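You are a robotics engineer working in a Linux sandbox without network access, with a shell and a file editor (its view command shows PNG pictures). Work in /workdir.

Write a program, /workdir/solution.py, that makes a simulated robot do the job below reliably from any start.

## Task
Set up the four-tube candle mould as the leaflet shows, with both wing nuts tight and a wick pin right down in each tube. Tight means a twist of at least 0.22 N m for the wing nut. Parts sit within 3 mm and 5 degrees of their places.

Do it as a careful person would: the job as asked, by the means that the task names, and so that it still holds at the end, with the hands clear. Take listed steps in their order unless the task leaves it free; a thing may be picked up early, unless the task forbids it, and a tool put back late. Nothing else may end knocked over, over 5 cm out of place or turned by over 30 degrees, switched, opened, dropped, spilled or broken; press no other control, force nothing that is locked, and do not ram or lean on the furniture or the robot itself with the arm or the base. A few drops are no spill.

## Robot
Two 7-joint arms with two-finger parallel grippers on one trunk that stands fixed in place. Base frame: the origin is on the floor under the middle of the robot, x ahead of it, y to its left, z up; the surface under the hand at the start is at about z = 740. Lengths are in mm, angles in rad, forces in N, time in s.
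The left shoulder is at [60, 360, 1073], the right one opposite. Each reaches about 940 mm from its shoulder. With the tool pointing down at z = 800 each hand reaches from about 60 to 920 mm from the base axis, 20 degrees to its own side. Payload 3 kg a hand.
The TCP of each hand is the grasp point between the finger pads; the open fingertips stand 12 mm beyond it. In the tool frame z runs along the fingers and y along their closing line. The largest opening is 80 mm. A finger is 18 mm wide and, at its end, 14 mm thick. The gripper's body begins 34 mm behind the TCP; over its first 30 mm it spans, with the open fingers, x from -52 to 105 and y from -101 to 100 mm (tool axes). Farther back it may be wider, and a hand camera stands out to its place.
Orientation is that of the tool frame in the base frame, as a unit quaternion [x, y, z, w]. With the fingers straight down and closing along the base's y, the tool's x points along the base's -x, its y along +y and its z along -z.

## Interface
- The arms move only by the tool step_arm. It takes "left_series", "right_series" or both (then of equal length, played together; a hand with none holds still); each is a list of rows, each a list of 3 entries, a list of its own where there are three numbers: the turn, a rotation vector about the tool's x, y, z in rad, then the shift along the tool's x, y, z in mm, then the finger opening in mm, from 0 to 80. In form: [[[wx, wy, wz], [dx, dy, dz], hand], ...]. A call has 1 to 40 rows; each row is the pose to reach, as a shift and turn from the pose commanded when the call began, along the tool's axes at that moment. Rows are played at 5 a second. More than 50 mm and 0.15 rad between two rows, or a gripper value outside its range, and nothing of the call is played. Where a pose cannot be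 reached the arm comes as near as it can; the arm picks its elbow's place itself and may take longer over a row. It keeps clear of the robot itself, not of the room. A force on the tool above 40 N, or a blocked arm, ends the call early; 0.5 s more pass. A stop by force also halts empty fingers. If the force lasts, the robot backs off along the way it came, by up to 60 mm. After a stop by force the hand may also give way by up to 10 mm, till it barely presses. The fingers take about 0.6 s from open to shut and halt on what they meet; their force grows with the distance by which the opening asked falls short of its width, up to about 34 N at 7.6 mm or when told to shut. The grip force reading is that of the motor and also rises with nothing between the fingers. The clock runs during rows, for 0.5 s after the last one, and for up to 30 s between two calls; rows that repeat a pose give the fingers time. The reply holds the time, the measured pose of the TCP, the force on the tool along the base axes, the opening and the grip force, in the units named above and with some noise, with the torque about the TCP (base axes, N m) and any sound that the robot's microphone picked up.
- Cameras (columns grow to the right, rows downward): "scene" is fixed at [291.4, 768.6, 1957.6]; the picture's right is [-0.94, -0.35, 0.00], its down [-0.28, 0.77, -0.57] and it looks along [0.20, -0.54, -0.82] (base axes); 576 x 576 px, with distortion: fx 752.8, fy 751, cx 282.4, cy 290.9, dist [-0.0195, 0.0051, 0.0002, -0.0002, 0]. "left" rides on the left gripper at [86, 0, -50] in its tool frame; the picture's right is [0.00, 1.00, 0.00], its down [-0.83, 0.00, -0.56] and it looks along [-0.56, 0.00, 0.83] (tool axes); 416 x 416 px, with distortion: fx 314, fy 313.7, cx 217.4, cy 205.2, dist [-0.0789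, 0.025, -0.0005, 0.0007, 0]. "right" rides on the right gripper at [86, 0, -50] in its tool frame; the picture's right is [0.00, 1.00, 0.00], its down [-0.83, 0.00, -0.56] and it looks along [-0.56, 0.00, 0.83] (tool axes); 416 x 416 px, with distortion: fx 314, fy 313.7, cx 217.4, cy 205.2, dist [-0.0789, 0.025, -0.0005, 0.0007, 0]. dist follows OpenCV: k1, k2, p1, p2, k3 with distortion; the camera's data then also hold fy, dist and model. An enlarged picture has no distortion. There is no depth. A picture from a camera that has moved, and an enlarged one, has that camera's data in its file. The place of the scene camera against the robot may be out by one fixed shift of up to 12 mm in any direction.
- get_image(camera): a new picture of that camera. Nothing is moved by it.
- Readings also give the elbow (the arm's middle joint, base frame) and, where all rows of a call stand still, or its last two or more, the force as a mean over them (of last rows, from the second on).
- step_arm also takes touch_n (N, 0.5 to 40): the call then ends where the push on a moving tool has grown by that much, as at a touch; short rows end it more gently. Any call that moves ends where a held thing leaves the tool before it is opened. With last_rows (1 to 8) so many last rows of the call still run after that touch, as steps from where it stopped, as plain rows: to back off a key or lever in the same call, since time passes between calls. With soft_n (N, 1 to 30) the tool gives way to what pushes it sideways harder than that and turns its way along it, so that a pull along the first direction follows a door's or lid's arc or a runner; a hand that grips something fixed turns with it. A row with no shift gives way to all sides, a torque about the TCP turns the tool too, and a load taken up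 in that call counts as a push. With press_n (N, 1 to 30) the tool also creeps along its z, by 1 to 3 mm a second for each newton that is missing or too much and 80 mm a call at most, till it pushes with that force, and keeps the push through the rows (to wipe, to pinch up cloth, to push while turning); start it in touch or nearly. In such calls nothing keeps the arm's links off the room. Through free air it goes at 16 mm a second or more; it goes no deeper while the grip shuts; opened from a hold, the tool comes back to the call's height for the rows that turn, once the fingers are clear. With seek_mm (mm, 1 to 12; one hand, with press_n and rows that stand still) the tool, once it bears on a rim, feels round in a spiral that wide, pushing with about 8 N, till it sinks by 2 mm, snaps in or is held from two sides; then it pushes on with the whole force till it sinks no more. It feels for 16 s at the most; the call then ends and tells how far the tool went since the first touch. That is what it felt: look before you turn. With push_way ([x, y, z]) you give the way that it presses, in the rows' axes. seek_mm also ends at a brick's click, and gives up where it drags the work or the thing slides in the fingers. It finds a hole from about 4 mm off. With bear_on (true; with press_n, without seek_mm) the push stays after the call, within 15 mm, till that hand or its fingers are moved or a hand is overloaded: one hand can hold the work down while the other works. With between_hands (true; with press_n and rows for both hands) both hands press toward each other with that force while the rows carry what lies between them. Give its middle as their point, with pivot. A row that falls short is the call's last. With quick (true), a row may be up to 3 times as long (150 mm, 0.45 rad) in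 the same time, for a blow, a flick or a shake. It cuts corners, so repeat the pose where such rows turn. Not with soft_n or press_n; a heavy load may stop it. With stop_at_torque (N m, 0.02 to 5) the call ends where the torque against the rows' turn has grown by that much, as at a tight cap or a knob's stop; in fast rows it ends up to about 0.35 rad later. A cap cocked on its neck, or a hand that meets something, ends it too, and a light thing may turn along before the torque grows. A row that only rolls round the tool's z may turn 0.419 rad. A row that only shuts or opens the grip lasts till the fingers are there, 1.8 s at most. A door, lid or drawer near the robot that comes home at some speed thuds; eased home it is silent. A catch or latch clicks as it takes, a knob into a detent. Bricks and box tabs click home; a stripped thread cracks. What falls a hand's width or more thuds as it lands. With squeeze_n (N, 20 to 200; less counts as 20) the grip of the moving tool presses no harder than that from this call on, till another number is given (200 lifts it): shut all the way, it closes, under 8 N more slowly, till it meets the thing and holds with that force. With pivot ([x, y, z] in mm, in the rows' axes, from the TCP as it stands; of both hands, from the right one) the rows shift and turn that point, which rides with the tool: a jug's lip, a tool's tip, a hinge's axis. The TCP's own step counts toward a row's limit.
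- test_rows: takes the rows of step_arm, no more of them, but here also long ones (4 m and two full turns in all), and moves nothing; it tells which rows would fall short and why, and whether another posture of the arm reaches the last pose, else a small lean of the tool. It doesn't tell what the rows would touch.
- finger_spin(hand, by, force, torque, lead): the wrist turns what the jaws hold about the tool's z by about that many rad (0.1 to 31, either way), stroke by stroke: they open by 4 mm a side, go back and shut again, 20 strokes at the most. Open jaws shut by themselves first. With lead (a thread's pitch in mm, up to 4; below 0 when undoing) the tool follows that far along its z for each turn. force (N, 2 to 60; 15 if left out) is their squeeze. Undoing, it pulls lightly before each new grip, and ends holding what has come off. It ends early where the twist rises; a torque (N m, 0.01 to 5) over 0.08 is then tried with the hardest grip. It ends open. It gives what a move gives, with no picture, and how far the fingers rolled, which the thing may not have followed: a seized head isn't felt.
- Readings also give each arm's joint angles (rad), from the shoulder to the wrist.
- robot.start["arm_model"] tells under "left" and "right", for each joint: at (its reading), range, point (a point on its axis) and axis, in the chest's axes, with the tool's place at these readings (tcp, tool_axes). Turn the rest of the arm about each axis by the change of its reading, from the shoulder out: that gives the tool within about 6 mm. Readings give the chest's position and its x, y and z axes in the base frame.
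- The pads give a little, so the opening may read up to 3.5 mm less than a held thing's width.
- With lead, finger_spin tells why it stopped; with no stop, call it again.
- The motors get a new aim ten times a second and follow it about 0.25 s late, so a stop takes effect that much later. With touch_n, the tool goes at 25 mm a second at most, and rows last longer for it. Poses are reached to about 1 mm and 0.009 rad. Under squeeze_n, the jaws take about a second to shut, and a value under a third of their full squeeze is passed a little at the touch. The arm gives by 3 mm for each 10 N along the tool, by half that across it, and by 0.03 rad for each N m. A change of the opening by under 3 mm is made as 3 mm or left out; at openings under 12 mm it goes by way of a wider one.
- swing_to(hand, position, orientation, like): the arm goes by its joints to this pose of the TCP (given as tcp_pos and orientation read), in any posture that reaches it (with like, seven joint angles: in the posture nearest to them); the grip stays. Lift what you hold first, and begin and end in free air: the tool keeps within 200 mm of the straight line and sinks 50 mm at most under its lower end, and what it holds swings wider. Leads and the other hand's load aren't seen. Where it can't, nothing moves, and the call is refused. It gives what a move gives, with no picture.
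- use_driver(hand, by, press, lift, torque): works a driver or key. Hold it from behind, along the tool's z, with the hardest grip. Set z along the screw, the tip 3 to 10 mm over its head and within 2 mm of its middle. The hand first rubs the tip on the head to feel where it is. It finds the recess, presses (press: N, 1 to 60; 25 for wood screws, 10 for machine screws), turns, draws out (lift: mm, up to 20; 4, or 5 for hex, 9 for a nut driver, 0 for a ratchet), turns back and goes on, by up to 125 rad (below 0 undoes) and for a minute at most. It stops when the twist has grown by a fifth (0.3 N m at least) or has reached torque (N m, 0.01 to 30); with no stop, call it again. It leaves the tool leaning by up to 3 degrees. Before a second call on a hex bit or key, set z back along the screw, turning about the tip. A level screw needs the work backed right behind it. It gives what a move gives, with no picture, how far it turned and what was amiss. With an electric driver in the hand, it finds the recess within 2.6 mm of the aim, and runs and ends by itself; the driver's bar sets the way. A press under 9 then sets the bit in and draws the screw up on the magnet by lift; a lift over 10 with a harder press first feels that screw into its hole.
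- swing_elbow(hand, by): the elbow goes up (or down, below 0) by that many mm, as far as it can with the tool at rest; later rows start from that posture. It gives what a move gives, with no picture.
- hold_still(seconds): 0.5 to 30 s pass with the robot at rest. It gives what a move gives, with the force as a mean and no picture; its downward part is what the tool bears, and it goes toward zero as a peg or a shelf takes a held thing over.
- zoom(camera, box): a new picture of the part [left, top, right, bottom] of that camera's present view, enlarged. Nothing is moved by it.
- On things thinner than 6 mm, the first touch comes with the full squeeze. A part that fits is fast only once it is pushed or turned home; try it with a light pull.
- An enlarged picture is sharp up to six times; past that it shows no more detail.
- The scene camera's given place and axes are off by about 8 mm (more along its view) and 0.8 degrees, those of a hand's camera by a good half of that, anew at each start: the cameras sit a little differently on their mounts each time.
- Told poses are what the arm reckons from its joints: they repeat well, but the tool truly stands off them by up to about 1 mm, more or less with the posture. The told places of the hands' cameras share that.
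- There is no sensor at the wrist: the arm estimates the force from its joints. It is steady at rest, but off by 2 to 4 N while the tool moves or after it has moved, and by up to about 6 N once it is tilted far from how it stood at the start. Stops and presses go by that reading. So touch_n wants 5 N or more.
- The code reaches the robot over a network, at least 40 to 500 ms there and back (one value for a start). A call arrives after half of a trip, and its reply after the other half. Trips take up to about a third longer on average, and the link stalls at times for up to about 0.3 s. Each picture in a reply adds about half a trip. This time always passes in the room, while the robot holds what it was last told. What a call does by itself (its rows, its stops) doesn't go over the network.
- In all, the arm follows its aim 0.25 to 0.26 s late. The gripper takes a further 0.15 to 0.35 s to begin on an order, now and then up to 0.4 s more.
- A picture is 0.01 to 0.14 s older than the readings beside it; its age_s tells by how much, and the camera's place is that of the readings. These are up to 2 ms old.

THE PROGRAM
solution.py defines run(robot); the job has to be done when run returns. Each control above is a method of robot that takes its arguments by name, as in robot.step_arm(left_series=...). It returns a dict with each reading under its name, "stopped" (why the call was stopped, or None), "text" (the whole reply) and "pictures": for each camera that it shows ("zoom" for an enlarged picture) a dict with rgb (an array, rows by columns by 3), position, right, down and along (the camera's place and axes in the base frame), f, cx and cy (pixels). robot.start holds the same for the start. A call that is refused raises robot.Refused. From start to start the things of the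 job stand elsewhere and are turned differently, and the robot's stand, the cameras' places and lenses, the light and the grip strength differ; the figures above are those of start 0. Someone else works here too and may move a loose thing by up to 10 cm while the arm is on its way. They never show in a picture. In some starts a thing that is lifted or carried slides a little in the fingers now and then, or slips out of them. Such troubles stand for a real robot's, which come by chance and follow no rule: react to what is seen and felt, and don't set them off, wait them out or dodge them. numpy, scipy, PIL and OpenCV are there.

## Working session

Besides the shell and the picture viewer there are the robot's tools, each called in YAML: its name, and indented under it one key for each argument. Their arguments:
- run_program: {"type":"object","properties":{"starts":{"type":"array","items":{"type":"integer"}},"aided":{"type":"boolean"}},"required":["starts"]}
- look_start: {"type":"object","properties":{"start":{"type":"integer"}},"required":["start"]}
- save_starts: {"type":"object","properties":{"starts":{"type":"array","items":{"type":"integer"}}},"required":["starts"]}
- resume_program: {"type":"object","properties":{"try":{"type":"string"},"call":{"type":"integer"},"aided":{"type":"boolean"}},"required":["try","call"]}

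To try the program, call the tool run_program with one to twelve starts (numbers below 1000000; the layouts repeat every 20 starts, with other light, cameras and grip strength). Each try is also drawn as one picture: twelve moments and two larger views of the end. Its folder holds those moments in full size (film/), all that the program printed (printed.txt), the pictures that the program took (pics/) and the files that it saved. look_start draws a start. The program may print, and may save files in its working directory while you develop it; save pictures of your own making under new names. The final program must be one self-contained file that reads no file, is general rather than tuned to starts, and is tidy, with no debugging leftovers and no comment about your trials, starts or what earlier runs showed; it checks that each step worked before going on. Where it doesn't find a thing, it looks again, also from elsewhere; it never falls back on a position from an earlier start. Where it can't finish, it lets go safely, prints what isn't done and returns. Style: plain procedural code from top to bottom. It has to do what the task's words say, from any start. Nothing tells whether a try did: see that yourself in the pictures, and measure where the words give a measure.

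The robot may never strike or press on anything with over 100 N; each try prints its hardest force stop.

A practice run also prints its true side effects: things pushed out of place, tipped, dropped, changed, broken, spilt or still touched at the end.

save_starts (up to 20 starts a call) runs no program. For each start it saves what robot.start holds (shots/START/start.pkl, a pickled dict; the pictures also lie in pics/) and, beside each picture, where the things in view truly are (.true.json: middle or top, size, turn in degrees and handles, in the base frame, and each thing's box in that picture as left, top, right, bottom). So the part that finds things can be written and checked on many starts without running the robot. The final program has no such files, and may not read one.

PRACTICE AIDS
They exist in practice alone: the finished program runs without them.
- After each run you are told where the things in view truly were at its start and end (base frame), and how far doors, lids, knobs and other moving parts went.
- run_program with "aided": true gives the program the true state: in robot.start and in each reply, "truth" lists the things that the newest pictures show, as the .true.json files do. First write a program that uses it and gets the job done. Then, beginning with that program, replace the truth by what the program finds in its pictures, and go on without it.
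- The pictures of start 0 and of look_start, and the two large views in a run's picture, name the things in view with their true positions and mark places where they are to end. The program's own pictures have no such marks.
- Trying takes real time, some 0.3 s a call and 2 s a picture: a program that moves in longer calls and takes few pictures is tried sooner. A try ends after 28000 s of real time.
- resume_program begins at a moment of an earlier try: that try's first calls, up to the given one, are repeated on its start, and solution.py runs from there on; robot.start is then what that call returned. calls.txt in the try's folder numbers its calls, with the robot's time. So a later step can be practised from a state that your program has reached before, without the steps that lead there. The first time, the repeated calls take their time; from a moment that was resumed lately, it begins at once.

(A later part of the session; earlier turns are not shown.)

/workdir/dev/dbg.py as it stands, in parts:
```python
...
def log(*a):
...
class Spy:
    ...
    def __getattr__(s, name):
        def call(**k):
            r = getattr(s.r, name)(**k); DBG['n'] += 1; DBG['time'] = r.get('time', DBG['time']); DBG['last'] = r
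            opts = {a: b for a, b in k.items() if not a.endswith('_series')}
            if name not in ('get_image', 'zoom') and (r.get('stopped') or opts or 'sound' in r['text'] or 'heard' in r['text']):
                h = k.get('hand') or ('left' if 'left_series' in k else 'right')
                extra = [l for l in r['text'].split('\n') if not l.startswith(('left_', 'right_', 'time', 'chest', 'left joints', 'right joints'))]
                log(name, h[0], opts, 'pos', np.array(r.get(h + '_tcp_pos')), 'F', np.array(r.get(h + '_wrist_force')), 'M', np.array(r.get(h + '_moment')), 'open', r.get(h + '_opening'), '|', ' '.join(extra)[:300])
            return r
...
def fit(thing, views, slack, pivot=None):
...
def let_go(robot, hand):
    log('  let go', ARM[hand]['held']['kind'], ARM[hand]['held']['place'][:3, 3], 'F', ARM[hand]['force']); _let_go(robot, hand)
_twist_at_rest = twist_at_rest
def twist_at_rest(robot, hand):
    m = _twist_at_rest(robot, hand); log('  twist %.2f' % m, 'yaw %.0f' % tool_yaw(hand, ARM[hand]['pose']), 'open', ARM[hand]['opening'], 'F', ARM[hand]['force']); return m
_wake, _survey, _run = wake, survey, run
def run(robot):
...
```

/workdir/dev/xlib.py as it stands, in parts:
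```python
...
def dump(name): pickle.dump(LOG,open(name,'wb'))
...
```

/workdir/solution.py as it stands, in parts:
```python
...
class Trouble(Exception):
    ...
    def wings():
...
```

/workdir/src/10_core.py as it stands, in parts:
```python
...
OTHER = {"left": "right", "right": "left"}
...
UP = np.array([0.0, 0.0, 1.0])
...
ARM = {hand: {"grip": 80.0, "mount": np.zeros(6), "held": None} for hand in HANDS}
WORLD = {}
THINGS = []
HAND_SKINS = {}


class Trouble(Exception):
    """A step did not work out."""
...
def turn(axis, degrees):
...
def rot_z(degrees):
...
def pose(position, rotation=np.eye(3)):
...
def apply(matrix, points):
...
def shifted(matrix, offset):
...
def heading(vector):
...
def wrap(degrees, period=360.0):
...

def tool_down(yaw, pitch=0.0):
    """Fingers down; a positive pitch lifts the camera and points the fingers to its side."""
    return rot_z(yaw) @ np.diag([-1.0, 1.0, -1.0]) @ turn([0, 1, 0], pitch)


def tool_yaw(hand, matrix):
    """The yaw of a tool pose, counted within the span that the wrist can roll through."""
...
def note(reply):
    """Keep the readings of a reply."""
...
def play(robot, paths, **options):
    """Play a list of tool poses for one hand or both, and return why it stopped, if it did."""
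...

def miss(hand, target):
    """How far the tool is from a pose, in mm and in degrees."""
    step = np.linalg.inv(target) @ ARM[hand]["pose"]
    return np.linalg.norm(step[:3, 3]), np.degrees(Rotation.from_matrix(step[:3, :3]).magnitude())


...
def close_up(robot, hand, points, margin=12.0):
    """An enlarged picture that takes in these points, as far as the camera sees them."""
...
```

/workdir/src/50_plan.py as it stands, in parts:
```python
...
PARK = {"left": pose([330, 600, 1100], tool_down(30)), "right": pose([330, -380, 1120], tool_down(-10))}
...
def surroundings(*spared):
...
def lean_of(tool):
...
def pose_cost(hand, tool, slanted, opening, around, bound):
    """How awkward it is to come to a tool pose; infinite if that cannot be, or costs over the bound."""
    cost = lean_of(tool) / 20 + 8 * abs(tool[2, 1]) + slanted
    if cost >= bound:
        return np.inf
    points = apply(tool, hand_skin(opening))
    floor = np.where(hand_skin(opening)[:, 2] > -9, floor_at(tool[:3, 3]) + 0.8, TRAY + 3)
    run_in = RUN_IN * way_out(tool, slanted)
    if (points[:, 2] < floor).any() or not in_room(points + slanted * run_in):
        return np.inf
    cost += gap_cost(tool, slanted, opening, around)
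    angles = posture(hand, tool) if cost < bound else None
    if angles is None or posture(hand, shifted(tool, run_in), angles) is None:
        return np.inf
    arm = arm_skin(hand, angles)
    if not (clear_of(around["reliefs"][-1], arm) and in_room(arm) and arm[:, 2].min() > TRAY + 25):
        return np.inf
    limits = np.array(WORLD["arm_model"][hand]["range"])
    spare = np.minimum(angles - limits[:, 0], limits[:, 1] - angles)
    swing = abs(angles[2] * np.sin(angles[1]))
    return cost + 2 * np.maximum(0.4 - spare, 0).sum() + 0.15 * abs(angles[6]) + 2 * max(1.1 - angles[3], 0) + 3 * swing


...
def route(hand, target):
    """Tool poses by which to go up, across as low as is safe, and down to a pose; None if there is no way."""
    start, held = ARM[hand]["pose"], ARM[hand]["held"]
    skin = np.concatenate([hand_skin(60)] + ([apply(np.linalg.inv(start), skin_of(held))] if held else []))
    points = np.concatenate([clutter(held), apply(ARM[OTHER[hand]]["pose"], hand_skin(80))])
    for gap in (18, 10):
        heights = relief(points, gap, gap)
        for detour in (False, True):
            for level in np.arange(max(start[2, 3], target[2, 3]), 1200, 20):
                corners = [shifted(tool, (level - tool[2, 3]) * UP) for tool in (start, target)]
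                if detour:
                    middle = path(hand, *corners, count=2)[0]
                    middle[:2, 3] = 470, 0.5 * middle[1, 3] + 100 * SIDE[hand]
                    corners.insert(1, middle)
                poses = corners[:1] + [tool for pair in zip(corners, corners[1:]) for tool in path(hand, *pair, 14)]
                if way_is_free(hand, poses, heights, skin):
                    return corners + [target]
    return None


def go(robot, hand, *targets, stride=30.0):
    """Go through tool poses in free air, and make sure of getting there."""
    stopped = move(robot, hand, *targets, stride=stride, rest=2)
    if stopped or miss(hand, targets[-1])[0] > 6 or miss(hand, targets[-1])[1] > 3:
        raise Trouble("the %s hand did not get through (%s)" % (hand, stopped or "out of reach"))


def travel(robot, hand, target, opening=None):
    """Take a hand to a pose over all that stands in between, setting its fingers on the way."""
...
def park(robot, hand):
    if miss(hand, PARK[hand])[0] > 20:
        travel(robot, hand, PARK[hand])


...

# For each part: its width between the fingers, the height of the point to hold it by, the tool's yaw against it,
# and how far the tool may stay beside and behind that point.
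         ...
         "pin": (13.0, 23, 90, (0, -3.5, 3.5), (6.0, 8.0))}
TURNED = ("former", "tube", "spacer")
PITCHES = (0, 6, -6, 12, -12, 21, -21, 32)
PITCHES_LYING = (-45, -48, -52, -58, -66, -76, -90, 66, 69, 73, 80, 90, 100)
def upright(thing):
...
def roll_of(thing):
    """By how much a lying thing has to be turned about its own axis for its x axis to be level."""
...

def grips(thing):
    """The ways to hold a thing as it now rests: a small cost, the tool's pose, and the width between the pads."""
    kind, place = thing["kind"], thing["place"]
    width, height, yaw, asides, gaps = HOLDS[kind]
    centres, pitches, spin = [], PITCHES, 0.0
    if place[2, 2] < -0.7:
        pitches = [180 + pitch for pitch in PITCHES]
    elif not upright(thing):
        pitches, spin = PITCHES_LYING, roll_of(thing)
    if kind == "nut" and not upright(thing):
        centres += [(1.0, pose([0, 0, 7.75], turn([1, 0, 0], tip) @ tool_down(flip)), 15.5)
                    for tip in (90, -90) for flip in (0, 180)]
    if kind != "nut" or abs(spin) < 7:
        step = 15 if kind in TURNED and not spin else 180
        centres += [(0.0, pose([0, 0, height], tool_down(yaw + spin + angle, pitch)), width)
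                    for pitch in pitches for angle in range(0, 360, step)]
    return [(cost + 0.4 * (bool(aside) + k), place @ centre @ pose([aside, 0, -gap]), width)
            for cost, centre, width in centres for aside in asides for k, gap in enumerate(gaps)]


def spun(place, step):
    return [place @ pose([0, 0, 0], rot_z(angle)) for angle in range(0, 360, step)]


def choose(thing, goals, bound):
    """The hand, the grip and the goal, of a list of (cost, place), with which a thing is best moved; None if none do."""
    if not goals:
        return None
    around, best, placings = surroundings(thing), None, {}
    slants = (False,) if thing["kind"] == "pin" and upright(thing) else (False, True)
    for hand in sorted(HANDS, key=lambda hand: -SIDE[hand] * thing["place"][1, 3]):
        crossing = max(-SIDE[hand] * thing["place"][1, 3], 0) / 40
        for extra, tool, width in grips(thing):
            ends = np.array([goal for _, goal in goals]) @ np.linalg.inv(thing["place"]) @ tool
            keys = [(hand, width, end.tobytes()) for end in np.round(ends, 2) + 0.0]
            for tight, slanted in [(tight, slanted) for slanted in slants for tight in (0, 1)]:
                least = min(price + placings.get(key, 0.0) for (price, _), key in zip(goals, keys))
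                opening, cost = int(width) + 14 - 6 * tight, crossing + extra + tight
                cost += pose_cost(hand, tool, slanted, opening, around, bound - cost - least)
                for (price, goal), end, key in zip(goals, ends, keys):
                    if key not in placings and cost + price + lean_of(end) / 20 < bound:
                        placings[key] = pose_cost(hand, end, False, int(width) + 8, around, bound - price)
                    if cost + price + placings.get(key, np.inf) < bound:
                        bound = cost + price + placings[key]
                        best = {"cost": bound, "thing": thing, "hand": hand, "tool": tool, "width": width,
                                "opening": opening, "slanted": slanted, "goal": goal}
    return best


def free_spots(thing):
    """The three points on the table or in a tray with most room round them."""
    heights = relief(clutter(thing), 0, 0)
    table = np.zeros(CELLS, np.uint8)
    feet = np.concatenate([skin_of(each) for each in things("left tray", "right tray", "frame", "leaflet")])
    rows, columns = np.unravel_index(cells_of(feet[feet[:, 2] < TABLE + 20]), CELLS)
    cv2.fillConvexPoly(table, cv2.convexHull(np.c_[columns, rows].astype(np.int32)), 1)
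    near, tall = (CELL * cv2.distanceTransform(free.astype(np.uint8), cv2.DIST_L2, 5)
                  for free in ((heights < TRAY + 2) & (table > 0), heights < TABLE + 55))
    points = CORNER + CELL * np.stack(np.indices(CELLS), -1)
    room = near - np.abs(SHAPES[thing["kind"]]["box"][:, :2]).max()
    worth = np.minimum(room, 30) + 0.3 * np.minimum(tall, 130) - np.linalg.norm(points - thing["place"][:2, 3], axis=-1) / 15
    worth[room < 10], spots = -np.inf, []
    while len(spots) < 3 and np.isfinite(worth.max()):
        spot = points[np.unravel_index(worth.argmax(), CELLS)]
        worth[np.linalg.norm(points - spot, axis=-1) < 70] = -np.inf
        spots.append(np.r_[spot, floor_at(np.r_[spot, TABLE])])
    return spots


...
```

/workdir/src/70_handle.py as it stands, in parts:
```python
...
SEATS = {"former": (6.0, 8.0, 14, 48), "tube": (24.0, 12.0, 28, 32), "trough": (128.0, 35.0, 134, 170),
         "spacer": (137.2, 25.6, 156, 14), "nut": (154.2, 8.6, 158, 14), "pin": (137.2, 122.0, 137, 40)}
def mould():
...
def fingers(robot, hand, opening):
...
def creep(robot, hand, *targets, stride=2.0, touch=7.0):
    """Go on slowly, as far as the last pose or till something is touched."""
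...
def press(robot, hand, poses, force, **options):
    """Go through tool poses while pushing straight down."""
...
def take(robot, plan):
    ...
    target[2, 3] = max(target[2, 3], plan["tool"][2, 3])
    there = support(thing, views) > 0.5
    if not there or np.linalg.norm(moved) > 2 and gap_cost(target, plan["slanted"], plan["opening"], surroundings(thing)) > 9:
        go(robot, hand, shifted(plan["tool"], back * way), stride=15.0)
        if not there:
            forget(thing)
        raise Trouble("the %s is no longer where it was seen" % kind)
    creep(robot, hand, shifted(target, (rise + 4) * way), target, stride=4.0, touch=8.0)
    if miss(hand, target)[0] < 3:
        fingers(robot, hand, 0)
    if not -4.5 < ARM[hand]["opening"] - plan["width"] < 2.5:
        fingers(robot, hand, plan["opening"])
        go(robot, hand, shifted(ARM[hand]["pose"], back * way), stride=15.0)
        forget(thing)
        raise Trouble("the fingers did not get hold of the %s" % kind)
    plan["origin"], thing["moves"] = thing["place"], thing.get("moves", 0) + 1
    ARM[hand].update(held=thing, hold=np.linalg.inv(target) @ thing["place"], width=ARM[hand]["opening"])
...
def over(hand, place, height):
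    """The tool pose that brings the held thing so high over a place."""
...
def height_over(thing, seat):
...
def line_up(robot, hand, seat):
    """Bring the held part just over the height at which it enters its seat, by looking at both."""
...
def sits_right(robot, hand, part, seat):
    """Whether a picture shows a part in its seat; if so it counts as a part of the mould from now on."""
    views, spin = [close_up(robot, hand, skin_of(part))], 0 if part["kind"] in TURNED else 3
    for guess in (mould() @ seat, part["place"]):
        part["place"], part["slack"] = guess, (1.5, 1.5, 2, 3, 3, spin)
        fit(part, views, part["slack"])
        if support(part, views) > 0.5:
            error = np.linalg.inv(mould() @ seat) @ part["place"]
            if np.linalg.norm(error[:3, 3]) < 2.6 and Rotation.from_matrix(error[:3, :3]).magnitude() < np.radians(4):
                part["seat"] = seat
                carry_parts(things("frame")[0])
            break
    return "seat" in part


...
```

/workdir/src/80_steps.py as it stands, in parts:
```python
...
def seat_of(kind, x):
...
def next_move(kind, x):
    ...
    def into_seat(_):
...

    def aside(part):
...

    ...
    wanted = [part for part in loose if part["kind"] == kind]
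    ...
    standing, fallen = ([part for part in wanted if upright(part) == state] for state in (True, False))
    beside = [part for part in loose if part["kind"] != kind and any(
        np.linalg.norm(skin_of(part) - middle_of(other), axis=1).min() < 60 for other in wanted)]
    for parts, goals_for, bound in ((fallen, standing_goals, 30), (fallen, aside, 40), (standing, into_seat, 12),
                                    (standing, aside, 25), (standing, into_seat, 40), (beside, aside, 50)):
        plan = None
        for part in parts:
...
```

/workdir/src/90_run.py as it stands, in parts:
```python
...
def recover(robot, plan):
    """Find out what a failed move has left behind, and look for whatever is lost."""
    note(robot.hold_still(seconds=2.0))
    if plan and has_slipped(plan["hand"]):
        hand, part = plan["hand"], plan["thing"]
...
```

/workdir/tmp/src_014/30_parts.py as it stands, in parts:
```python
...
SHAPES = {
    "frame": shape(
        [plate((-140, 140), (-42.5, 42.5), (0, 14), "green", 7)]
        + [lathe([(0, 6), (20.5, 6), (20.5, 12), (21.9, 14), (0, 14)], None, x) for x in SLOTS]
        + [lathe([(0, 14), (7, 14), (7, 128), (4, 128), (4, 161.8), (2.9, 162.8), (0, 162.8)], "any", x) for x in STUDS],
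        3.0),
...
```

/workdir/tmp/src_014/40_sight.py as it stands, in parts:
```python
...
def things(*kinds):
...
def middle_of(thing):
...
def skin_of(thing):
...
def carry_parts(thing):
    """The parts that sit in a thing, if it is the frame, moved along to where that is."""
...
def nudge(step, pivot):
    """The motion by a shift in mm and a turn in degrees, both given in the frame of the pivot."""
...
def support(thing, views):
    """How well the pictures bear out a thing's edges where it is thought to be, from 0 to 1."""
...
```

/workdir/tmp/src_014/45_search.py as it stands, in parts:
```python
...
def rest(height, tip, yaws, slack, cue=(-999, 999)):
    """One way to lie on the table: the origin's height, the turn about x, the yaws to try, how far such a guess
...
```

```bash
cd /workdir; grep -v "fit#" runs/015_start16/log.txt | cut -c1-200 | tail -42 | head -30; grep -n "nut -125" runs/015_start0/log.txt; sed -n '/CHECKPOINT nut -125/,$p' runs/015_start0/log.txt | cut -c1-170 | head -150
```

```text
[50 126] CHECKPOINT former -26
[50 126] TAKE former left cost 4.9 lean 6 yaw -15  open 54 [462.9  317.6  766.45] to seat
[54 139] step_arm l {'touch_n': 8.0} pos [463.5 316.9 767.1] F [-0.1  0.1  1. ] M [ 0.03 -0.05  0.14] open 54.3 | 
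[56 142]   width 38.9
[61 153] step_arm l {'touch_n': 7.0} pos [505.2 -83.7 771.7] F [ 1.5 -3.9 -0.3] M [ 0.16 -0.17  0.22] open 38.8 | stopped in row 11 (left hand): the force on the tool changed by as much as was asked; 
[62 159] step_arm l {'press_n': 10, 'push_way': [0.08885115054767766, -0.006113611276216357, 0.9960261526704592], 'seek_mm': 2.5} pos [505.5 -84.  767. ] F [-1.9 -2.2 -1.4] M [ 0.37 -0.05  0.05] open 
[62 159]   let go former [506.81 -85.4  743.13] F [-1.9 -2.2 -1.4]
[65 162] CHECKPOINT former 26
[65 162] TAKE tube left cost 0.0 lean 0 yaw -0  open 48 [625.61 434.8  842.  ] to rest [599.99 412.   744.  ] tip 0
[68 179] step_arm l {'touch_n': 8.0} pos [625.7 434.8 841.7] F [-1.1 -0.1  0.5] M [ 0.22 -0.12  0.17] open 48.2 | 
[70 182]   width 33.5
[73 187] step_arm l {'touch_n': 7.0} pos [599.7 412.1 841.6] F [-0.6 -0.9  3.2] M [0.12 0.11 0.17] open 33.4 | 
[73 187]   let go tube [600.07 412.04 743.41] F [-0.6 -0.9  3.2]
[75 190] PRINT Setback: no former can be brought to its seat
[76 200] hold_still r {'seconds': 2.0} pos [ 331.5 -380.3 1120.2] F [-1.1  0.3  0.3] M [-0.23 -0.09 -0.11] open 80.0 | 
[76 200] PRINT Setback: no former can be brought to its seat
[77 209] hold_still r {'seconds': 2.0} pos [ 331.5 -380.3 1120.2] F [-1.   0.4  0.4] M [-0.23 -0.1  -0.11] open 80.0 | 
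[77 209] PRINT Setback: no former can be brought to its seat
[78 218] hold_still r {'seconds': 2.0} pos [ 331.5 -380.3 1120.2] F [-1.   0.4  0.4] M [-0.25 -0.1  -0.11] open 80.0 | 
[78 218] PRINT Setback: no former can be brought to its seat
[79 228] hold_still r {'seconds': 2.0} pos [ 331.5 -380.3 1120.2] F [-0.9  0.2  0.3] M [-0.23 -0.07 -0.11] open 80.0 | 
[79 228] PRINT Setback: no former can be brought to its seat
[80 237] hold_still r {'seconds': 2.0} pos [ 331.5 -380.3 1120.2] F [-0.8  0.2  0.3] M [-0.23 -0.08 -0.11] open 80.0 | 
[80 237] PRINT Setback: no former can be brought to its seat
[81 246] hold_still r {'seconds': 2.0} pos [ 331.5 -380.3 1120.2] F [-0.9  0.3  0.3] M [-0.26 -0.07 -0.12] open 80.0 | 
[81 246] PRINT Setback: no former can be brought to its seat
[82 254] hold_still r {'seconds': 2.0} pos [ 331.5 -380.3 1120.2] F [-1.   0.3  0.3] M [-0.25 -0.1  -0.11] open 80.0 | 
[82 254] PRINT Setback: no former can be brought to its seat
[83 264] hold_still r {'seconds': 2.0} pos [ 331.5 -380.3 1120.2] F [-1.   0.1  0.3] M [-0.23 -0.08 -0.1 ] open 80.0 | 
[83 264] PRINT Setback: no former can be brought to its seat
157:[207 471] CHECKPOINT nut -125
[207 471] CHECKPOINT nut -125
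[207 471] TAKE nut right cost 0.9 lean 0 yaw 90  open 55 [ 456.18 -287.78  761.  ] to seat
[210 478]   fit#69 nut  [0.47 0.18 0.2 ] [0.   0.   0.33] sup 0.90 at [ 456.65 -287.6   744.2 ]
[211 481] step_arm r {'touch_n': 8.0} pos [ 456.4 -287.6  760.9] F [ 0.4 -0.8  0.3] M [ 0.13  0.01 -0.06] open 55.2 | 
[213 485]   width 41.1
[215 489]   fit#70 nut held [ 0.23 -0.01 -0.25] [ 0.26 -0.01  0.26] sup 0.87 at [463.66 -23.24 935.54]
[215 489]   fit#71 frame  [-0.96  0.1   0.65] [0.   0.   0.01] sup 0.75 at [576.69  27.07 740.51]
[217 491]   fit#72 nut held [0.1  0.15 0.06] [ 0.08 -0.13  0.01] sup 0.86 at [462.   -21.67 911.38]
[217 491]   fit#73 frame  [ 0.01 -0.03 -0.07] [ 0.    0.   -0.01] sup 0.73 at [576.71  27.01 740.44]
[218 494] step_arm r {'touch_n': 7.0} pos [461.2 -21.9 918.8] F [ 0.5 -1.3  0.2] M [0.2  0.06 0.06] open 41.1 | stopped in row 12 (right hand): the force on the tool chan
[219 500] step_arm r {'press_n': 5, 'push_way': [0.0017979172958043931, -0.0008759597058535307, 0.9999980000919956]} pos [461.7 -22.4 918.1] F [ 0.5 -0.2  3.9] M [-0.05  
[220 501] step_arm r {'press_n': 5, 'push_way': [0.0017979172958043931, -0.0008759597058535307, 0.9999980000919956]} pos [461.7 -22.4 918.1] F [-0.2 -0.7  4.1] M [0.07 0.
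[221 502] step_arm r {'touch_n': 7.0} pos [461.7 -22.4 918.1] F [-0.1 -0.7  0.3] M [0.09 0.   0.02] open 41.1 | stopped in row 6 (right hand): the force on the tool chang
[221 502]   let go nut [461.6  -22.2  901.28] F [-0.1 -0.7  0.3]
[227 518]   fit#74 nut  [ 0.03  0.23 -1.33] [0.   0.   0.31] sup 0.85 at [461.76 -21.8  899.95]
[227 518]   fit#75 nut  [-0.16 -0.12  0.2 ] [0.   0.   0.01] sup 0.86 at [461.6  -21.92 900.16]
[231 529] step_arm l {'stop_at_torque': 0.45} pos [460.5 -23.4 914.9] F [-7.4 -1.6  0.2] M [ 0.04 -0.18  0.18] open 15.0 | 
[232 530] step_arm l {'stop_at_torque': 0.45} pos [460.1 -22.9 914.9] F [-5.3 -2.2  1. ] M [ 0.08 -0.07  0.14] open 15.0 | 
[233 532]   twist 0.13 yaw -158 open 15.0 F [-5.2 -1.7  1. ]
[235 534]   twist 0.11 yaw -158 open 54.1 F [-0.3  0.   1. ]
[236 534]   fit#76 nut  [-0.58 -0.62  0.93] [0.   0.   0.04] sup 0.83 at [461.14 -22.65 900.41]
[236 534]   fit#77 nut  [0.1  0.05 0.08] [ 0.    0.   -0.03] sup 0.84 at [461.24 -22.6  900.49]
[240 548] step_arm l {'stop_at_torque': 0.45} pos [458.3 -23.4 915.2] F [-9.7 -2.4  1.3] M [ 0.13 -0.01  0.01] open 15.0 | 
[241 549] step_arm l {'stop_at_torque': 0.45} pos [458.1 -23.1 915.2] F [-10.1  -1.9   0.1] M [0.14 0.01 0.05] open 15.0 | 
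[242 550]   twist 0.05 yaw -158 open 15.0 F [-10.   -2.    0.1]
[244 553]   twist 0.03 yaw -158 open 54.1 F [-0.2 -1.   0. ]
[245 553]   fit#78 nut  [-0.53  0.04  0.02] [0.   0.   0.43] sup 0.82 at [461.19 -21.98 899.88]
[245 553]   fit#79 nut  [-0.05 -0.05 -0.06] [ 0.    0.   -0.41] sup 0.85 at [461.14 -22.03 899.83]
[249 567] step_arm l {'stop_at_torque': 0.45} pos [457.  -23.7 915.1] F [-12.6   1.    1. ] M [0.01 0.18 0.12] open 15.0 | 
[250 568] step_arm l {'stop_at_torque': 0.45} pos [458.9 -22.8 915.1] F [-9.9  2.   1.2] M [0.   0.03 0.  ] open 14.2 | 
[251 569]   twist 0.01 yaw -157 open 14.2 F [-10.1   2.3   1.3]
[253 572]   twist 0.02 yaw -158 open 54.2 F [-0.3 -0.5  0.5]
[254 572]   fit#80 nut  [-0.62  0.56  0.37] [ 0.    0.   -5.41] sup 0.38 at [461.06 -21.53 899.57]
[254 572]   fit#81 nut  [-0.03 -0.01 -0.02] [0.   0.   0.03] sup 0.38 at [461.02 -21.54 899.55]
[254 572]   fit#82 nut  [-1.44  0.43 -0.19] [  0.    0.  -14.6] sup 0.77 at [460.22 -21.96 899.01]
[254 572]   fit#83 nut  [-0.04 -0.02 -0.02] [0.   0.   0.01] sup 0.77 at [460.17 -21.98 898.99]
[258 586] step_arm l {'stop_at_torque': 0.45} pos [458.6 -25.1 913.7] F [-13.8   0.9   0.3] M [-0.04  0.07  0.05] open 15.0 | 
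[259 588] step_arm l {'stop_at_torque': 0.45} pos [458.3 -25.  913.6] F [-12.5  -0.5  -0.1] M [ 0.24 -0.03  0.1 ] open 15.0 | 
[260 589]   twist 0.09 yaw -158 open 15.0 F [-12.   -0.7  -0.1]
[262 592]   twist 0.08 yaw -158 open 54.1 F [-0.5 -0.9 -0.1]
[263 592]   fit#84 nut  [-0.41 -1.65  0.61] [0. 0. 2.] sup 0.78 at [461.26 -23.66 898.91]
[263 592]   fit#85 nut  [-0.18 -0.09 -0.12] [0.   0.   0.04] sup 0.79 at [461.08 -23.75 898.78]
[267 606] step_arm l {'stop_at_torque': 0.45} pos [458.5 -25.2 914.8] F [-8.6 -8.   0.8] M [0.08 0.09 0.  ] open 14.2 | 
[268 607] step_arm l {'stop_at_torque': 0.45} pos [458.  -24.3 914.6] F [-9.5 -7.8  2. ] M [ 0.19  0.01 -0.04] open 14.2 | 
[269 608]   twist -0.03 yaw -157 open 14.2 F [-9.4 -7.9  2. ]
[271 611]   twist -0.01 yaw -157 open 54.2 F [-1.1 -1.6  0.3]
[272 611]   fit#86 nut  [-0.35 -1.8  -0.33] [ 0.    0.   22.35] sup 0.73 at [460.73 -23.57 897.82]
[272 611]   fit#87 nut  [-0.35 -0.14 -0.22] [0.   0.   0.13] sup 0.74 at [460.38 -23.71 897.59]
[276 626] step_arm l {'stop_at_torque': 0.45} pos [456.4 -24.5 911.2] F [-15.   -2.6   0.3] M [-0.07  0.06  0.17] open 15.0 | 
[277 628] step_arm l {'stop_at_torque': 0.45} pos [458.  -23.1 911.1] F [-11.9  -1.   -0.6] M [ 0.14 -0.04  0.14] open 14.2 | 
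[278 629]   twist 0.15 yaw -158 open 14.2 F [-11.9  -0.8  -0.6]
[280 631]   twist 0.12 yaw -158 open 54.2 F [ 0.  -0.5 -0.6]
[281 631]   fit#88 nut  [-1.55 -0.97  0.09] [ 0.    0.   22.58] sup 0.77 at [459.92 -22.31 896.98]
[281 631]   fit#89 nut  [-0.04 -0.07 -0.04] [0.   0.   0.02] sup 0.78 at [459.88 -22.38 896.94]
[285 646] step_arm l {'stop_at_torque': 0.45} pos [457.2 -26.6 912.2] F [-15.2  -4.1  -0.4] M [-0.04  0.06  0.09] open 15.0 | 
[286 647] step_arm l {'stop_at_torque': 0.45} pos [459.  -24.3 912.1] F [-10.7   0.2   1.4] M [-0.14 -0.17 -0.01] open 14.2 | 
[287 648]   twist 0.01 yaw -157 open 14.2 F [-10.6   0.3   1.4]
[289 651]   twist -0.03 yaw -157 open 54.2 F [-0.5  0.3  1.4]
[290 651]   fit#90 nut  [ 0.08 -1.87  0.5 ] [ 0.    0.   22.02] sup 0.76 at [461.11 -23.8  896.74]
[290 651]   fit#91 nut  [-0.09 -0.04 -0.05] [0.   0.   0.03] sup 0.77 at [461.01 -23.84 896.68]
[294 666] step_arm l {'stop_at_torque': 0.45} pos [456.9 -25.4 911.8] F [-14.    0.2   1.1] M [0.04 0.17 0.17] open 15.0 | 
[295 668] step_arm l {'stop_at_torque': 0.45} pos [458.5 -24.3 911.8] F [-9.8 -0.1  0.6] M [ 0.03 -0.09 -0.03] open 14.2 | 
[296 669]   twist -0.03 yaw -157 open 14.2 F [-9.6  0.   0.3]
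[298 672]   twist -0.02 yaw -157 open 54.2 F [-0.2 -0.5  0.4]
[299 672]   fit#92 nut  [-0.28 -1.59 -0.08] [ 0.    0.   20.88] sup 0.74 at [460.89 -23.39 895.9 ]
[299 672]   fit#93 nut  [-0.22 -0.11 -0.13] [ 0.    0.   -0.06] sup 0.75 at [460.67 -23.51 895.78]
[303 686] step_arm l {'stop_at_torque': 0.45} pos [456.9 -26.3 910.1] F [-13.5  -5.8  -1.3] M [0.03 0.15 0.02] open 15.0 | 
[304 687] step_arm l {'stop_at_torque': 0.45} pos [458.8 -24.9 910.4] F [-9.5 -1.7 -1.3] M [0.16 0.05 0.05] open 14.2 | 
[305 688]   twist 0.05 yaw -157 open 14.2 F [-9.5 -1.8 -1.3]
[307 691]   twist 0.04 yaw -157 open 54.2 F [ 0.  -0.4 -1.3]
[308 691]   fit#94 nut  [-0.01 -2.06  0.3 ] [ 0.    0.   21.85] sup 0.76 at [460.96 -23.94 895.38]
[308 691]   fit#95 nut  [-0.17 -0.06 -0.12] [0.   0.   0.07] sup 0.77 at [460.79 -24.01 895.26]
[312 706] step_arm l {'stop_at_torque': 0.45} pos [455.9 -25.7 910.8] F [-15.9  -4.3   0.3] M [-0.03  0.01  0.  ] open 15.0 | 
[313 707] step_arm l {'stop_at_torque': 0.45} pos [457.4 -24.  910.9] F [-14.7   1.4   3.2] M [ 0.19 -0.06  0.02] open 14.2 | 
[314 708]   twist 0.03 yaw -158 open 14.2 F [-14.4   1.4   3.1]
[316 712]   twist 0.01 yaw -158 open 54.2 F [-1.1 -0.7 -0.1]
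[317 712]   fit#96 nut  [-1.49 -1.1  -0.02] [ 0.    0.   22.52] sup 0.74 at [459.93 -22.46 894.62]
[317 712]   fit#97 nut  [-0.13 -0.08 -0.08] [0.   0.   0.03] sup 0.75 at [459.79 -22.54 894.53]
[321 721]   twist 0.04 yaw 45 open 15.0 F [-5.3  3.3  1.9]
[347 758]   twist 0.12 yaw -74 open 54.2 F [ 1.1 -0.7  0.7]
[348 758]   fit#98 nut  [-0.13 -1.75 -4.8 ] [ 0.    0.   12.05] sup 0.39 at [461.24 -23.7  889.73]
[348 758]   fit#99 nut  [ 0.13 -0.41 -0.26] [0.   0.   0.13] sup 0.40 at [461.37 -24.11 889.47]
[348 758]   fit#100 nut  [-1.52  3.12 -2.34] [  0.     0.   -16.88] sup 0.65 at [459.36 -19.48 892.2 ]
[348 758]   fit#101 nut  [-0.28  1.25  1.01] [ 0.   0.  -0.1] sup 0.74 at [459.08 -18.24 893.2 ]
[349 761] PRINT Setback: the left hand did not get through (out of reach)
[349 761] CHECKPOINT nut 125
[349 761] TAKE nut right cost 3.0 lean 12 yaw -89  open 55 [ 531.34 -283.05  760.25] to seat
[350 768] PRINT Setback: no free way for the right hand
[351 770] hold_still r {'seconds': 2.0} pos [ 330.7 -379.8 1120.1] F [-0.4 -1.9  0.2] M [0.25 0.   0.  ] open 51.0 | 
[351 770] TAKE nut right cost 3.0 lean 12 yaw -89  open 55 [ 531.34 -283.05  760.25] to seat
[351 770] PRINT Setback: no free way for the right hand
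[352 774] hold_still r {'seconds': 2.0} pos [ 330.7 -379.8 1120.1] F [-0.5 -1.9  0.2] M [ 0.25 -0.02  0.  ] open 51.0 | 
[352 774] TAKE nut right cost 3.0 lean 12 yaw -89  open 55 [ 531.34 -283.05  760.25] to seat
[352 774] PRINT Setback: no free way for the right hand
[353 777] hold_still r {'seconds': 2.0} pos [ 330.7 -379.8 1120.1] F [-0.6 -2.   0.2] M [ 0.26 -0.04  0.  ] open 51.0 | 
[353 777] TAKE nut right cost 3.0 lean 12 yaw -89  open 55 [ 531.34 -283.05  760.25] to seat
[353 777] PRINT Setback: no free way for the right hand
[354 780] hold_still r {'seconds': 2.0} pos [ 330.7 -379.8 1120.1] F [-0.4 -2.1  0.3] M [ 0.27 -0.01  0.  ] open 51.0 | 
[354 780] TAKE nut right cost 3.0 lean 12 yaw -89  open 55 [ 531.34 -283.05  760.25] to seat
[354 780] PRINT Setback: no free way for the right hand
[355 784] hold_still r {'seconds': 2.0} pos [ 330.7 -379.8 1120.1] F [-0.3 -2.1  0.4] M [0.26 0.   0.01] open 51.0 | 
[355 784] TAKE nut right cost 3.0 lean 12 yaw -89  open 55 [ 531.34 -283.05  760.25] to seat
[355 784] PRINT Setback: no free way for the right hand
[356 787] hold_still r {'seconds': 2.0} pos [ 330.7 -379.8 1120.1] F [-0.3 -2.   0.3] M [ 0.25 -0.01  0.01] open 51.0 | 
[356 787] TAKE nut right cost 3.0 lean 12 yaw -89  open 55 [ 531.34 -283.05  760.25] to seat
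[356 787] PRINT Setback: no free way for the right hand
[357 790] hold_still r {'seconds': 2.0} pos [ 330.7 -379.8 1120.1] F [-0.4 -2.1  0.3] M [ 0.27 -0.02  0.01] open 51.0 | 
[357 790] TAKE nut right cost 3.0 lean 12 yaw -89  open 55 [ 531.34 -283.05  760.25] to seat
[357 790] PRINT Setback: no free way for the right hand
[358 793] hold_still r {'seconds': 2.0} pos [ 330.7 -379.8 1120.1] F [-0.4 -2.1  0.3] M [0.26 0.   0.01] open 51.0 | 
[358 793] TAKE nut right cost 3.0 lean 12 yaw -89  open 55 [ 531.34 -283.05  760.25] to seat
[358 793] PRINT Setback: no free way for the right hand
[359 797] hold_still r {'seconds': 2.0} pos [ 330.7 -379.8 1120.1] F [-0.2 -2.2  0.3] M [0.28 0.01 0.  ] open 51.0 | 
[359 797] TAKE nut right cost 3.0 lean 12 yaw -89  open 55 [ 531.34 -283.05  760.25] to seat
[359 797] PRINT Setback: no free way for the right hand
[360 800] hold_still r {'seconds': 2.0} pos [ 330.7 -379.8 1120.1] F [-0.3 -2.1  0.4] M [ 0.26  0.   -0.01] open 51.0 | 
[360 800] TAKE nut right cost 3.0 lean 12 yaw -89  open 55 [ 531.34 -283.05  760.25] to seat
[360 800] PRINT Setback: no free way for the right hand
[361 803] hold_still r {'seconds': 2.0} pos [ 330.7 -379.8 1120.1] F [-0.4 -2.1  0.4] M [ 0.27 -0.01  0.  ] open 51.0 | 
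[361 803] TAKE nut right cost 3.0 lean 12 yaw -89  open 55 [ 531.34 -283.05  760.25] to seat
[361 803] PRINT Setback: no free way for the right hand
[362 806] hold_still r {'seconds': 2.0} pos [ 330.7 -379.8 1120.1] F [-0.3 -2.1  0.4] M [0.26 0.   0.02] open 51.0 | 
[362 806] TAKE nut right cost 3.0 lean 12 yaw -89  open 55 [ 531.34 -283.05  760.25] to seat
[362 806] PRINT Setback: no free way for the right hand
[363 810] hold_still r {'seconds': 2.0} pos [ 330.7 -379.8 1120.1] F [-0.5 -2.   0.2] M [ 0.25 -0.02  0.01] open 51.0 | 
[363 810] TAKE nut right cost 3.0 lean 12 yaw -89  open 55 [ 531.34 -283.05  760.25] to seat
[363 810] PRINT Setback: no free way for the right hand
[363 810] PRINT Stopped: too many setbacks with the nut
[363 810] PRINT Not done: nut at +125 mm, pin at -78 mm, pin at -26 mm, pin at +26 mm, pin at +78 mm
[363 810] CHECKPOINT end
[363 810] REAL 1323 s, cpu 112 s
```

```bash
cd /workdir; grep -E "asked [0-9]|nut height|stopped yaw" runs/014_start0/log.txt | grep -v step_arm | cut -c1-150; sed -n '322,352p' runs/015_start0/calls.txt | cut -c1-200 | sed -n '1,3p;22,31p'
```

```text
[198 561] nut height 0.92 yaw -51.3 tool yaw -53.5 z 916.8
[208 579] stopped yaw 122.4 M [-0.06  0.01 -0.1 ] F [-1.8 -0.5  1.9] open 41.1
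[213 584] asked 0.25 turned 7 twists -0.02 0.14
[214 584] nut height 0.35 yaw -59.2 tool yaw 119.6 z 917.1
[216 587] stopped yaw 117.1 M [ 0.15 -0.17 -0.01] F [-1.  -1.3  1.1] open 41.3
[221 593] asked 0.33 turned 5 twists -0.13 0.14
[222 593] nut height 0.39 yaw -63.2 tool yaw 114.4 z 917.0
[224 596] stopped yaw 112.0 M [-0.05 -0.08 -0.15] F [-0.5  0.2  1. ] open 41.0
[229 602] asked 0.33 turned 5 twists -0.04 0.09
[230 602] nut height 0.25 yaw -62.5 tool yaw 109.4 z 916.8
[232 606] stopped yaw 78.8 M [ 0.07 -0.06 -0.07] F [ 2.4  0.3 -1.3] open 13.9
[237 612] asked 0.45 turned 34 twists -0.04 0.01
[238 612] nut height 0.33 yaw 86.9 tool yaw 75.9 z 917.3
[240 618] stopped yaw -8.1 M [ 0.14 -0.04  0.17] F [ 0.4 -0.7  0.7] open 14.2
[245 624] asked 0.6 turned 87 twists 0.11 0.24
[246 624] nut height 0.40 yaw -19.1 tool yaw -11.5 z 917.0
[250 633] stopped yaw 143.1 M [ 0.08 -0.04  0.44] F [-0.2 -0.6  1.6] open 14.6
[255 638] asked 0.8 turned 30 twists 0.42 0.51
[256 638] nut height -0.29 yaw -45.5 tool yaw 139.1 z 917.0
322 722.8 s step_arm
323 724.2 s step_arm
324 725.6 s step_arm
343 751.9 s step_arm
344 753.3 s step_arm
345 754.7 s step_arm
346 756.7 s step_arm
347 757.9 s step_arm
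348 758.0 s zoom
349 760.6 s step_arm
350 767.9 s step_arm
351 770.5 s hold_still
352 773.9 s hold_still
```

```bash
cd /workdir; export OMP_NUM_THREADS=1 OPENBLAS_NUM_THREADS=1; python3 - <<'E'
p='src/10_core.py'; s=open(p).read()
s=s.replace("THINGS = []\n","THINGS = []\nFAILED_POSES = []\n")
s=s.replace('''def miss(hand, target):
    """How far the tool is from a pose, in mm and in degrees."""
    step = np.linalg.inv(target) @ ARM[hand]["pose"]
    return np.linalg.norm(step[:3, 3]), np.degrees(Rotation.from_matrix(step[:3, :3]).magnitude())
''','''def is_at(hand, target, millimetres):
    return alike(ARM[hand]["pose"], target, millimetres, 3)
''')
s=s.replace('''def tool_down(yaw''','''def alike(first, second, millimetres, degrees):
    """Whether two poses differ by less than a distance and an angle."""
    cosine = (np.trace(first[:3, :3].T @ second[:3, :3]) - 1) / 2
    return np.linalg.norm(first[:3, 3] - second[:3, 3]) < millimetres and cosine > np.cos(np.radians(degrees))


def tool_down(yaw''')
open(p,'w').write(s)

p='src/50_plan.py'; s=open(p).read()
s=s.replace('''if stopped or miss(hand, targets[-1])[0] > 6 or miss(hand, targets[-1])[1] > 3:''','if stopped or not is_at(hand, targets[-1], 6):')
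s=s.replace('if miss(hand, PARK[hand])[0] > 20:','if not is_at(hand, PARK[hand], 20):')
s=s.replace('''    cost = lean_of(tool) / 20 + 8 * abs(tool[2, 1]) + slanted
''','''    cost = lean_of(tool) / 20 + 8 * abs(tool[2, 1]) + slanted
    cost += sum(2.0 for other, failed in FAILED_POSES if other == hand and alike(tool, failed, 20, 25))
''')
s=s.replace('''            for level in np.arange(max(start[2, 3], target[2, 3]), 1200, 20):
                corners = [shifted(tool, (level - tool[2, 3]) * UP) for tool in (start, target)]
''','''            for level in np.arange(min(start[2, 3], target[2, 3]), 1200, 20):
                corners = [shifted(tool, max(level - tool[2, 3], 0) * UP) for tool in (start, target)]
''')
a=s.index('# For each part: its width'); b=s.index('TURNED = ')
s=s[:a]+'''# Each part's holds: its width between the fingers, the height of the point to hold it by, the tool's yaw against it,
# how far the tool may stay beside and behind that point, and how far it may lean against the part's axis.
HOLDS = {"former": [(29.3, 23, 90, (0,), (9.5,), 12), (40.0, 14, 90, (0,), (6.5, 8.5), 180)],
         "tube": [(34.0, 98, 90, (0,), (0.0, 5.0), 180)],
         "trough": [(56.0, 14, 0, (0, -15, 15, -30, 30), (0.0, 4.0), 180)],
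         "spacer": [(18.0, 10, 90, (0, -3, 3), (4.0, 6.5), 180)],
         "nut": [(41.2, 16, 90, (0, -3.5, 3.5), (1.0, 5.0, 7.5), 180)],
         "pin": [(13.0, 23, 90, (0, -3.5, 3.5), (6.0, 8.0), 180)]}
'''+s[b:]
a=s.index('def grips'); b=s.index('def spun')
s=s[:a]+'''def grips(thing):
    """The ways to hold a thing as it now rests: a small cost, the tool's pose, and the width between the pads."""
    kind, place, found = thing["kind"], thing["place"], []
    pitches, spin = PITCHES, 0.0
    if place[2, 2] < -0.7:
        pitches = [180 - abs(pitch) for pitch in PITCHES]
    elif not upright(thing):
        pitches, spin = PITCHES_LYING, roll_of(thing)
    for width, height, yaw, asides, gaps, lean in HOLDS[kind]:
        centres = [(0.0, pose([0, 0, height], tool_down(yaw + spin + angle, pitch)), width)
                   for pitch in pitches if abs(pitch) <= lean and (kind != "nut" or abs(spin) < 7)
                   for angle in range(0, 360, 15 if kind in TURNED and not spin else 180)]
        if kind == "nut" and not upright(thing):
            centres += [(1.0, pose([0, 0, 7.75], turn([1, 0, 0], tip) @ tool_down(flip)), 15.5)
                        for tip in (90, -90) for flip in (0, 180)]
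        found += [(cost + 0.4 * (bool(aside) + k), place @ centre @ pose([aside, 0, -gap]), width)
                  for cost, centre, width in centres for aside in asides for k, gap in enumerate(gaps)]
    return found


'''+s[b:]
s=s.replace("pitches = [180 - abs(pitch) for pitch in PITCHES]","pitches = [wrap(180 + pitch) for pitch in PITCHES + (-32, 45)]")
s=s.replace('''    worth = np.minimum(room, 30) + 0.3 * np.minimum(tall, 130) - np.linalg.norm(points - thing["place"][:2, 3], axis=-1) / 15
''','''    worth = np.minimum(room, 20 + SHAPES[thing["kind"]]["box"][1, 2]) + 0.3 * np.minimum(tall, 130)
    worth -= np.linalg.norm(points - thing["place"][:2, 3], axis=-1) / 15
''')
open(p,'w').write(s)

p='src/70_handle.py'; s=open(p).read()
s=s.replace('if miss(hand, target)[0] < 3:','if is_at(hand, target, 3):')
s=s.replace('''            error = np.linalg.inv(mould() @ seat) @ part["place"]
            if np.linalg.norm(error[:3, 3]) < 2.6 and Rotation.from_matrix(error[:3, :3]).magnitude() < np.radians(4):
''','''            if alike(part["place"], mould() @ seat, 2.6, 4):
''')
open(p,'w').write(s)

p='src/80_steps.py'; s=open(p).read()
s=s.replace('''    beside = [part for part in loose if part["kind"] != kind and any(
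        np.linalg.norm(skin_of(part) - middle_of(other), axis=1).min() < 60 for other in wanted)]
    for parts, goals_for, bound in ((fallen, standing_goals, 30), (fallen, aside, 40), (standing, into_seat, 12),
                                    (standing, aside, 25), (standing, into_seat, 40), (beside, aside, 50)):
''','''    gaps = [(np.linalg.norm(skin_of(part) - middle_of(other), axis=1).min(), part)
            for part in loose if part["kind"] not in (kind, "trough") for other in wanted]
    choices = [(fallen, standing_goals, 30), (fallen, aside, 40), (standing, into_seat, 12), (standing, aside, 25),
               (standing, into_seat, 40)]
    choices += [([part], aside, 40) for gap, part in sorted(gaps, key=lambda entry: entry[0]) if gap < 110]
    for parts, goals_for, bound in choices:
''')
open(p,'w').write(s)

p='src/90_run.py'; s=open(p).read()
s=s.replace('''    note(robot.hold_still(seconds=2.0))
    if plan and has_slipped''','''    note(robot.hold_still(seconds=1.5))
    if plan:
        FAILED_POSES.extend((plan["hand"], plan[end]) for end in ("tool", "end"))
    if plan and has_slipped''')
open(p,'w').write(s)
p='src/50_plan.py'; s=open(p).read()
s=s.replace('''"opening": opening, "slanted": slanted, "goal": goal}''','''"opening": opening, "slanted": slanted, "goal": goal, "end": end}''')
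open(p,'w').write(s)

p='dev/dbg.py'; s=open(p).read()
s+='''
_go = go
def go(robot, hand, *targets, stride=30.0):
    try: _go(robot, hand, *targets, stride=stride)
    except Trouble:
        d = np.linalg.inv(targets[-1]) @ ARM[hand]['pose']
        log('GO FAILED', targets[-1][:3, 3], 'miss', d[:3, 3], np.degrees(Rotation.from_matrix(d[:3, :3]).as_rotvec()), ARM[hand]['angles'], DBG['last']['text'][-300:].replace('\\n', ' ')); raise
_route = route
def route(hand, target):
    r = _route(hand, target)
    if r is None: log('NO ROUTE', hand, target[:3, 3]); pickle.dump(dict(ARM=ARM, WORLD=WORLD, THINGS=THINGS, hand=hand, target=target), open('noroute_%04d.pkl' % DBG['n'], 'wb'))
    return r
'''
s=s.replace("opts = {a: b for a, b in k.items() if not a.endswith('_series')}","opts = {a: b for a, b in k.items() if not a.endswith(('_series', '_way'))}").replace("' '.join(extra)[:300])","' '.join(extra).replace('the force on the tool changed by as much as was asked', 'touch').split('; the commanded pose now')[0][:200])")
open(p,'w').write(s)
E
cat > src/75_nuts.py <<'E'


# ---------------------------------------------------------------- the wing nuts

THREAD = 1.25
TIGHT = 0.30
# The tool's pose in a nut's frame with the fingers shut on the hub, one on each side of the wings.
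FLAT_GRIP = pose([0, 0, 15.5], tool_down(0))


def best_sweep(hands, nut, seat, grip, span):
    """The hand, the first if it can, that turns a nut clockwise by a span of degrees, and the nut's seat at the start."""
    around, seats = surroundings(nut), spun(seat, 15)
    for hand in hands:
        tools = [mould() @ place @ grip for place in seats]
        costs = np.array([pose_cost(hand, tool, False, 52, around, np.inf) for tool in tools])
        totals = np.full(len(seats), np.inf)
        for k in range(len(seats)):
            window = k - np.arange(span // 15 + 1)
            if tool_yaw(hand, tools[k]) > tool_yaw(hand, tools[window[-1]]):
                totals[k] = costs[window].max() + costs[window].mean()
        if np.isfinite(totals.min()):
            return hand, seats[totals.argmin()]
    raise Trouble("there is no room to turn the wing nut")


def start_nut(robot, hand, seat):
    """Set the held nut on its stud and turn it till a light pull shows that the thread has caught."""
    nut, span = ARM[hand]["held"], 165
    _, seat = best_sweep([hand], nut, seat, np.linalg.inv(ARM[hand]["hold"]), span)
    line_up(robot, hand, seat)
    creep(robot, hand, over(hand, mould() @ seat, SEATS["nut"][1] + 3), over(hand, mould() @ seat, 0), stride=1.0)
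    stud = pose(nut["place"][:3, 3])
    press(robot, hand, [nudge([0, 0, 0, 0, 0, -angle], stud) @ ARM[hand]["pose"] for angle in np.linspace(0, span, 22)], 5)
    low = ARM[hand]["pose"]
    creep(robot, hand, shifted(low, 7 * UP), stride=1.0)
    if not is_at(hand, low, 3.5):
        go(robot, hand, shifted(ARM[hand]["pose"], 25 * UP), stride=10.0)
        raise Trouble("the wing nut did not catch its thread")
    nut["seat"] = np.linalg.inv(mould()) @ pose(nut["place"][:3, 3], rot_z(heading(nut["place"][:3, 0])))
    nut["hand"] = hand
    let_go(robot, hand)


def sight_nut(robot, hand, nut):
    """Correct a nut's height on its stud and the way its wings point."""
    views, guess = [close_up(robot, hand, skin_of(nut))], nut["place"]
    for spin in (12, 45, 90, 135):
        nut["place"] = guess @ pose([0, 0, 0], rot_z(spin))
        fit(nut, views, (0.6, 0.6, 0.8, 0, 0, 18))
        fit(nut, views, (0.3, 0.3, 0.4, 0, 0, 4))
        if support(nut, views) > 0.55:
            nut["place"] = pose([*guess[:2, 3], (guess[2, 3] + nut["place"][2, 3]) / 2], nut["place"][:3, :3])
            nut["seat"] = np.linalg.inv(mould()) @ nut["place"]
            return
    nut["place"] = guess
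    raise Trouble("the wing nut does not show on its stud")


def roll_to(robot, hand, yaw, step, **options):
    """Roll an upright tool round its own axis to a yaw, and return the twist that it feels there at rest."""
    angle = tool_yaw(hand, ARM[hand]["pose"]) - yaw
    count = int(abs(angle) / step) + 1
    play(robot, {hand: [ARM[hand]["pose"] @ pose([0, 0, 0], rot_z(angle * min(k / count, 1))) for k in range(1, count + 3)]},
         **options)
    return ARM[hand]["moment"][2]


def stroke(robot, hand, nut, last, idle):
    """Grip a nut and turn it as far as the last yaw, or till it is tight; let go, and return its twist."""
    yaw = first = tool_yaw(hand, ARM[hand]["pose"])
    height, twist = height_over(nut, seat_of("nut", 0)), idle
    fingers(robot, hand, 0)
    for _ in range(40):
        if 11 < ARM[hand]["opening"] < 19 and yaw > last + 3 and twist - idle < TIGHT + 0.08:
            if twist - idle > 0.1:
                twist = roll_to(robot, hand, yaw - 5, 6)
            else:
                roll_to(robot, hand, last, 22 if height > 2 else 7, stop_at_torque=0.6)
                twist = roll_to(robot, hand, tool_yaw(hand, ARM[hand]["pose"]) - 3, 6)
            yaw = tool_yaw(hand, ARM[hand]["pose"])
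    held = ARM[hand]["pose"]
    fingers(robot, hand, 54)
    pulled = (held - ARM[hand]["pose"])[:2, 3]
    nut["place"] = pose(nut["place"][:3, 3] + [*(0.6 * pulled), -min(THREAD * (first - yaw) / 360, max(height, 0))],
                        rot_z(yaw - first) @ nut["place"][:3, :3])
    return twist


def tighten(robot, nut):
    """Run a nut down its stud, half a turn at a time, till the twist that it takes shows it to be tight."""
    span = 210
    carry_parts(things("frame")[0])
    hand, first = best_sweep([nut["hand"], OTHER[nut["hand"]]], nut, nut["seat"], FLAT_GRIP, span)
    last, idle = tool_yaw(hand, mould() @ first @ FLAT_GRIP) - span, None

    def astride():
        yaw = last + span - (last + span - heading(nut["place"][:3, 0])) % 180
        return pose(apply(nut["place"], FLAT_GRIP[:3, 3]), tool_down(yaw))

    park(robot, OTHER[hand])
    travel(robot, hand, shifted(astride(), 40 * UP), 54)
    sight_nut(robot, hand, nut)
    go(robot, hand, shifted(astride(), 40 * UP), shifted(astride(), 20 * UP))
    for _ in range(26):
        roll_to(robot, hand, tool_yaw(hand, astride()), 22)
        go(robot, hand, astride(), stride=8.0)
        twist = stroke(robot, hand, nut, last, ARM[hand]["moment"][2] if idle is None else idle)
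        idle = ARM[hand]["moment"][2]
        sight_nut(robot, hand, nut)
        if twist - idle > TIGHT:
            nut["tight"] = height_over(nut, seat_of("nut", 0)) < 2
            break
    go(robot, hand, shifted(ARM[hand]["pose"], 45 * UP), stride=10.0)
    if not nut.get("tight"):
        raise Trouble("the wing nut did not come tight on its spacer")
E
python3 - <<'E'
p='/workdir/dev/dbg.py'; s=open(p).read()
a=s.index('_twist_at_rest = '); b=s.index('_wake, _survey')
s=s[:a]+'''_roll_to, _stroke = roll_to, stroke
def roll_to(robot, hand, yaw, step, **o):
    m = _roll_to(robot, hand, yaw, step, **o)
    if ARM[hand]['opening'] < 30 and not o: log('     M %.2f' % m, 'yaw %.0f' % tool_yaw(hand, ARM[hand]['pose']), 'open', ARM[hand]['opening'], 'F', ARM[hand]['force'])
    return m
def stroke(robot, hand, nut, last, idle):
    y = tool_yaw(hand, ARM[hand]['pose']); m = _stroke(robot, hand, nut, last, idle)
    log('  STROKE %s from %.0f twist %.2f idle %.2f' % (hand, y, m - ARM[hand]['moment'][2], ARM[hand]['moment'][2]), 'nut', nut['place'][:3, 3], 'h %.1f' % height_over(nut, seat_of('nut', 0))); return m
'''+s[b:]
open(p,'w').write(s)
E
sed -i 's/best_sweep(\[h\],th,P\[.seat.\],np.linalg.inv(hold),180)/best_sweep([h],th,P["seat"],np.linalg.inv(hold),165)/' dev/t_plan.py
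dev/build.sh dbg; grep -n "miss(" src/*.py; (python3 dev/t_plan.py "[16,1,3,9,15,2,4,5,6,7,8,10,11,12,13,14,17,18,19,0]" > tmp/plan.txt 2>&1 &)
```

```text
1703 solution.py
```

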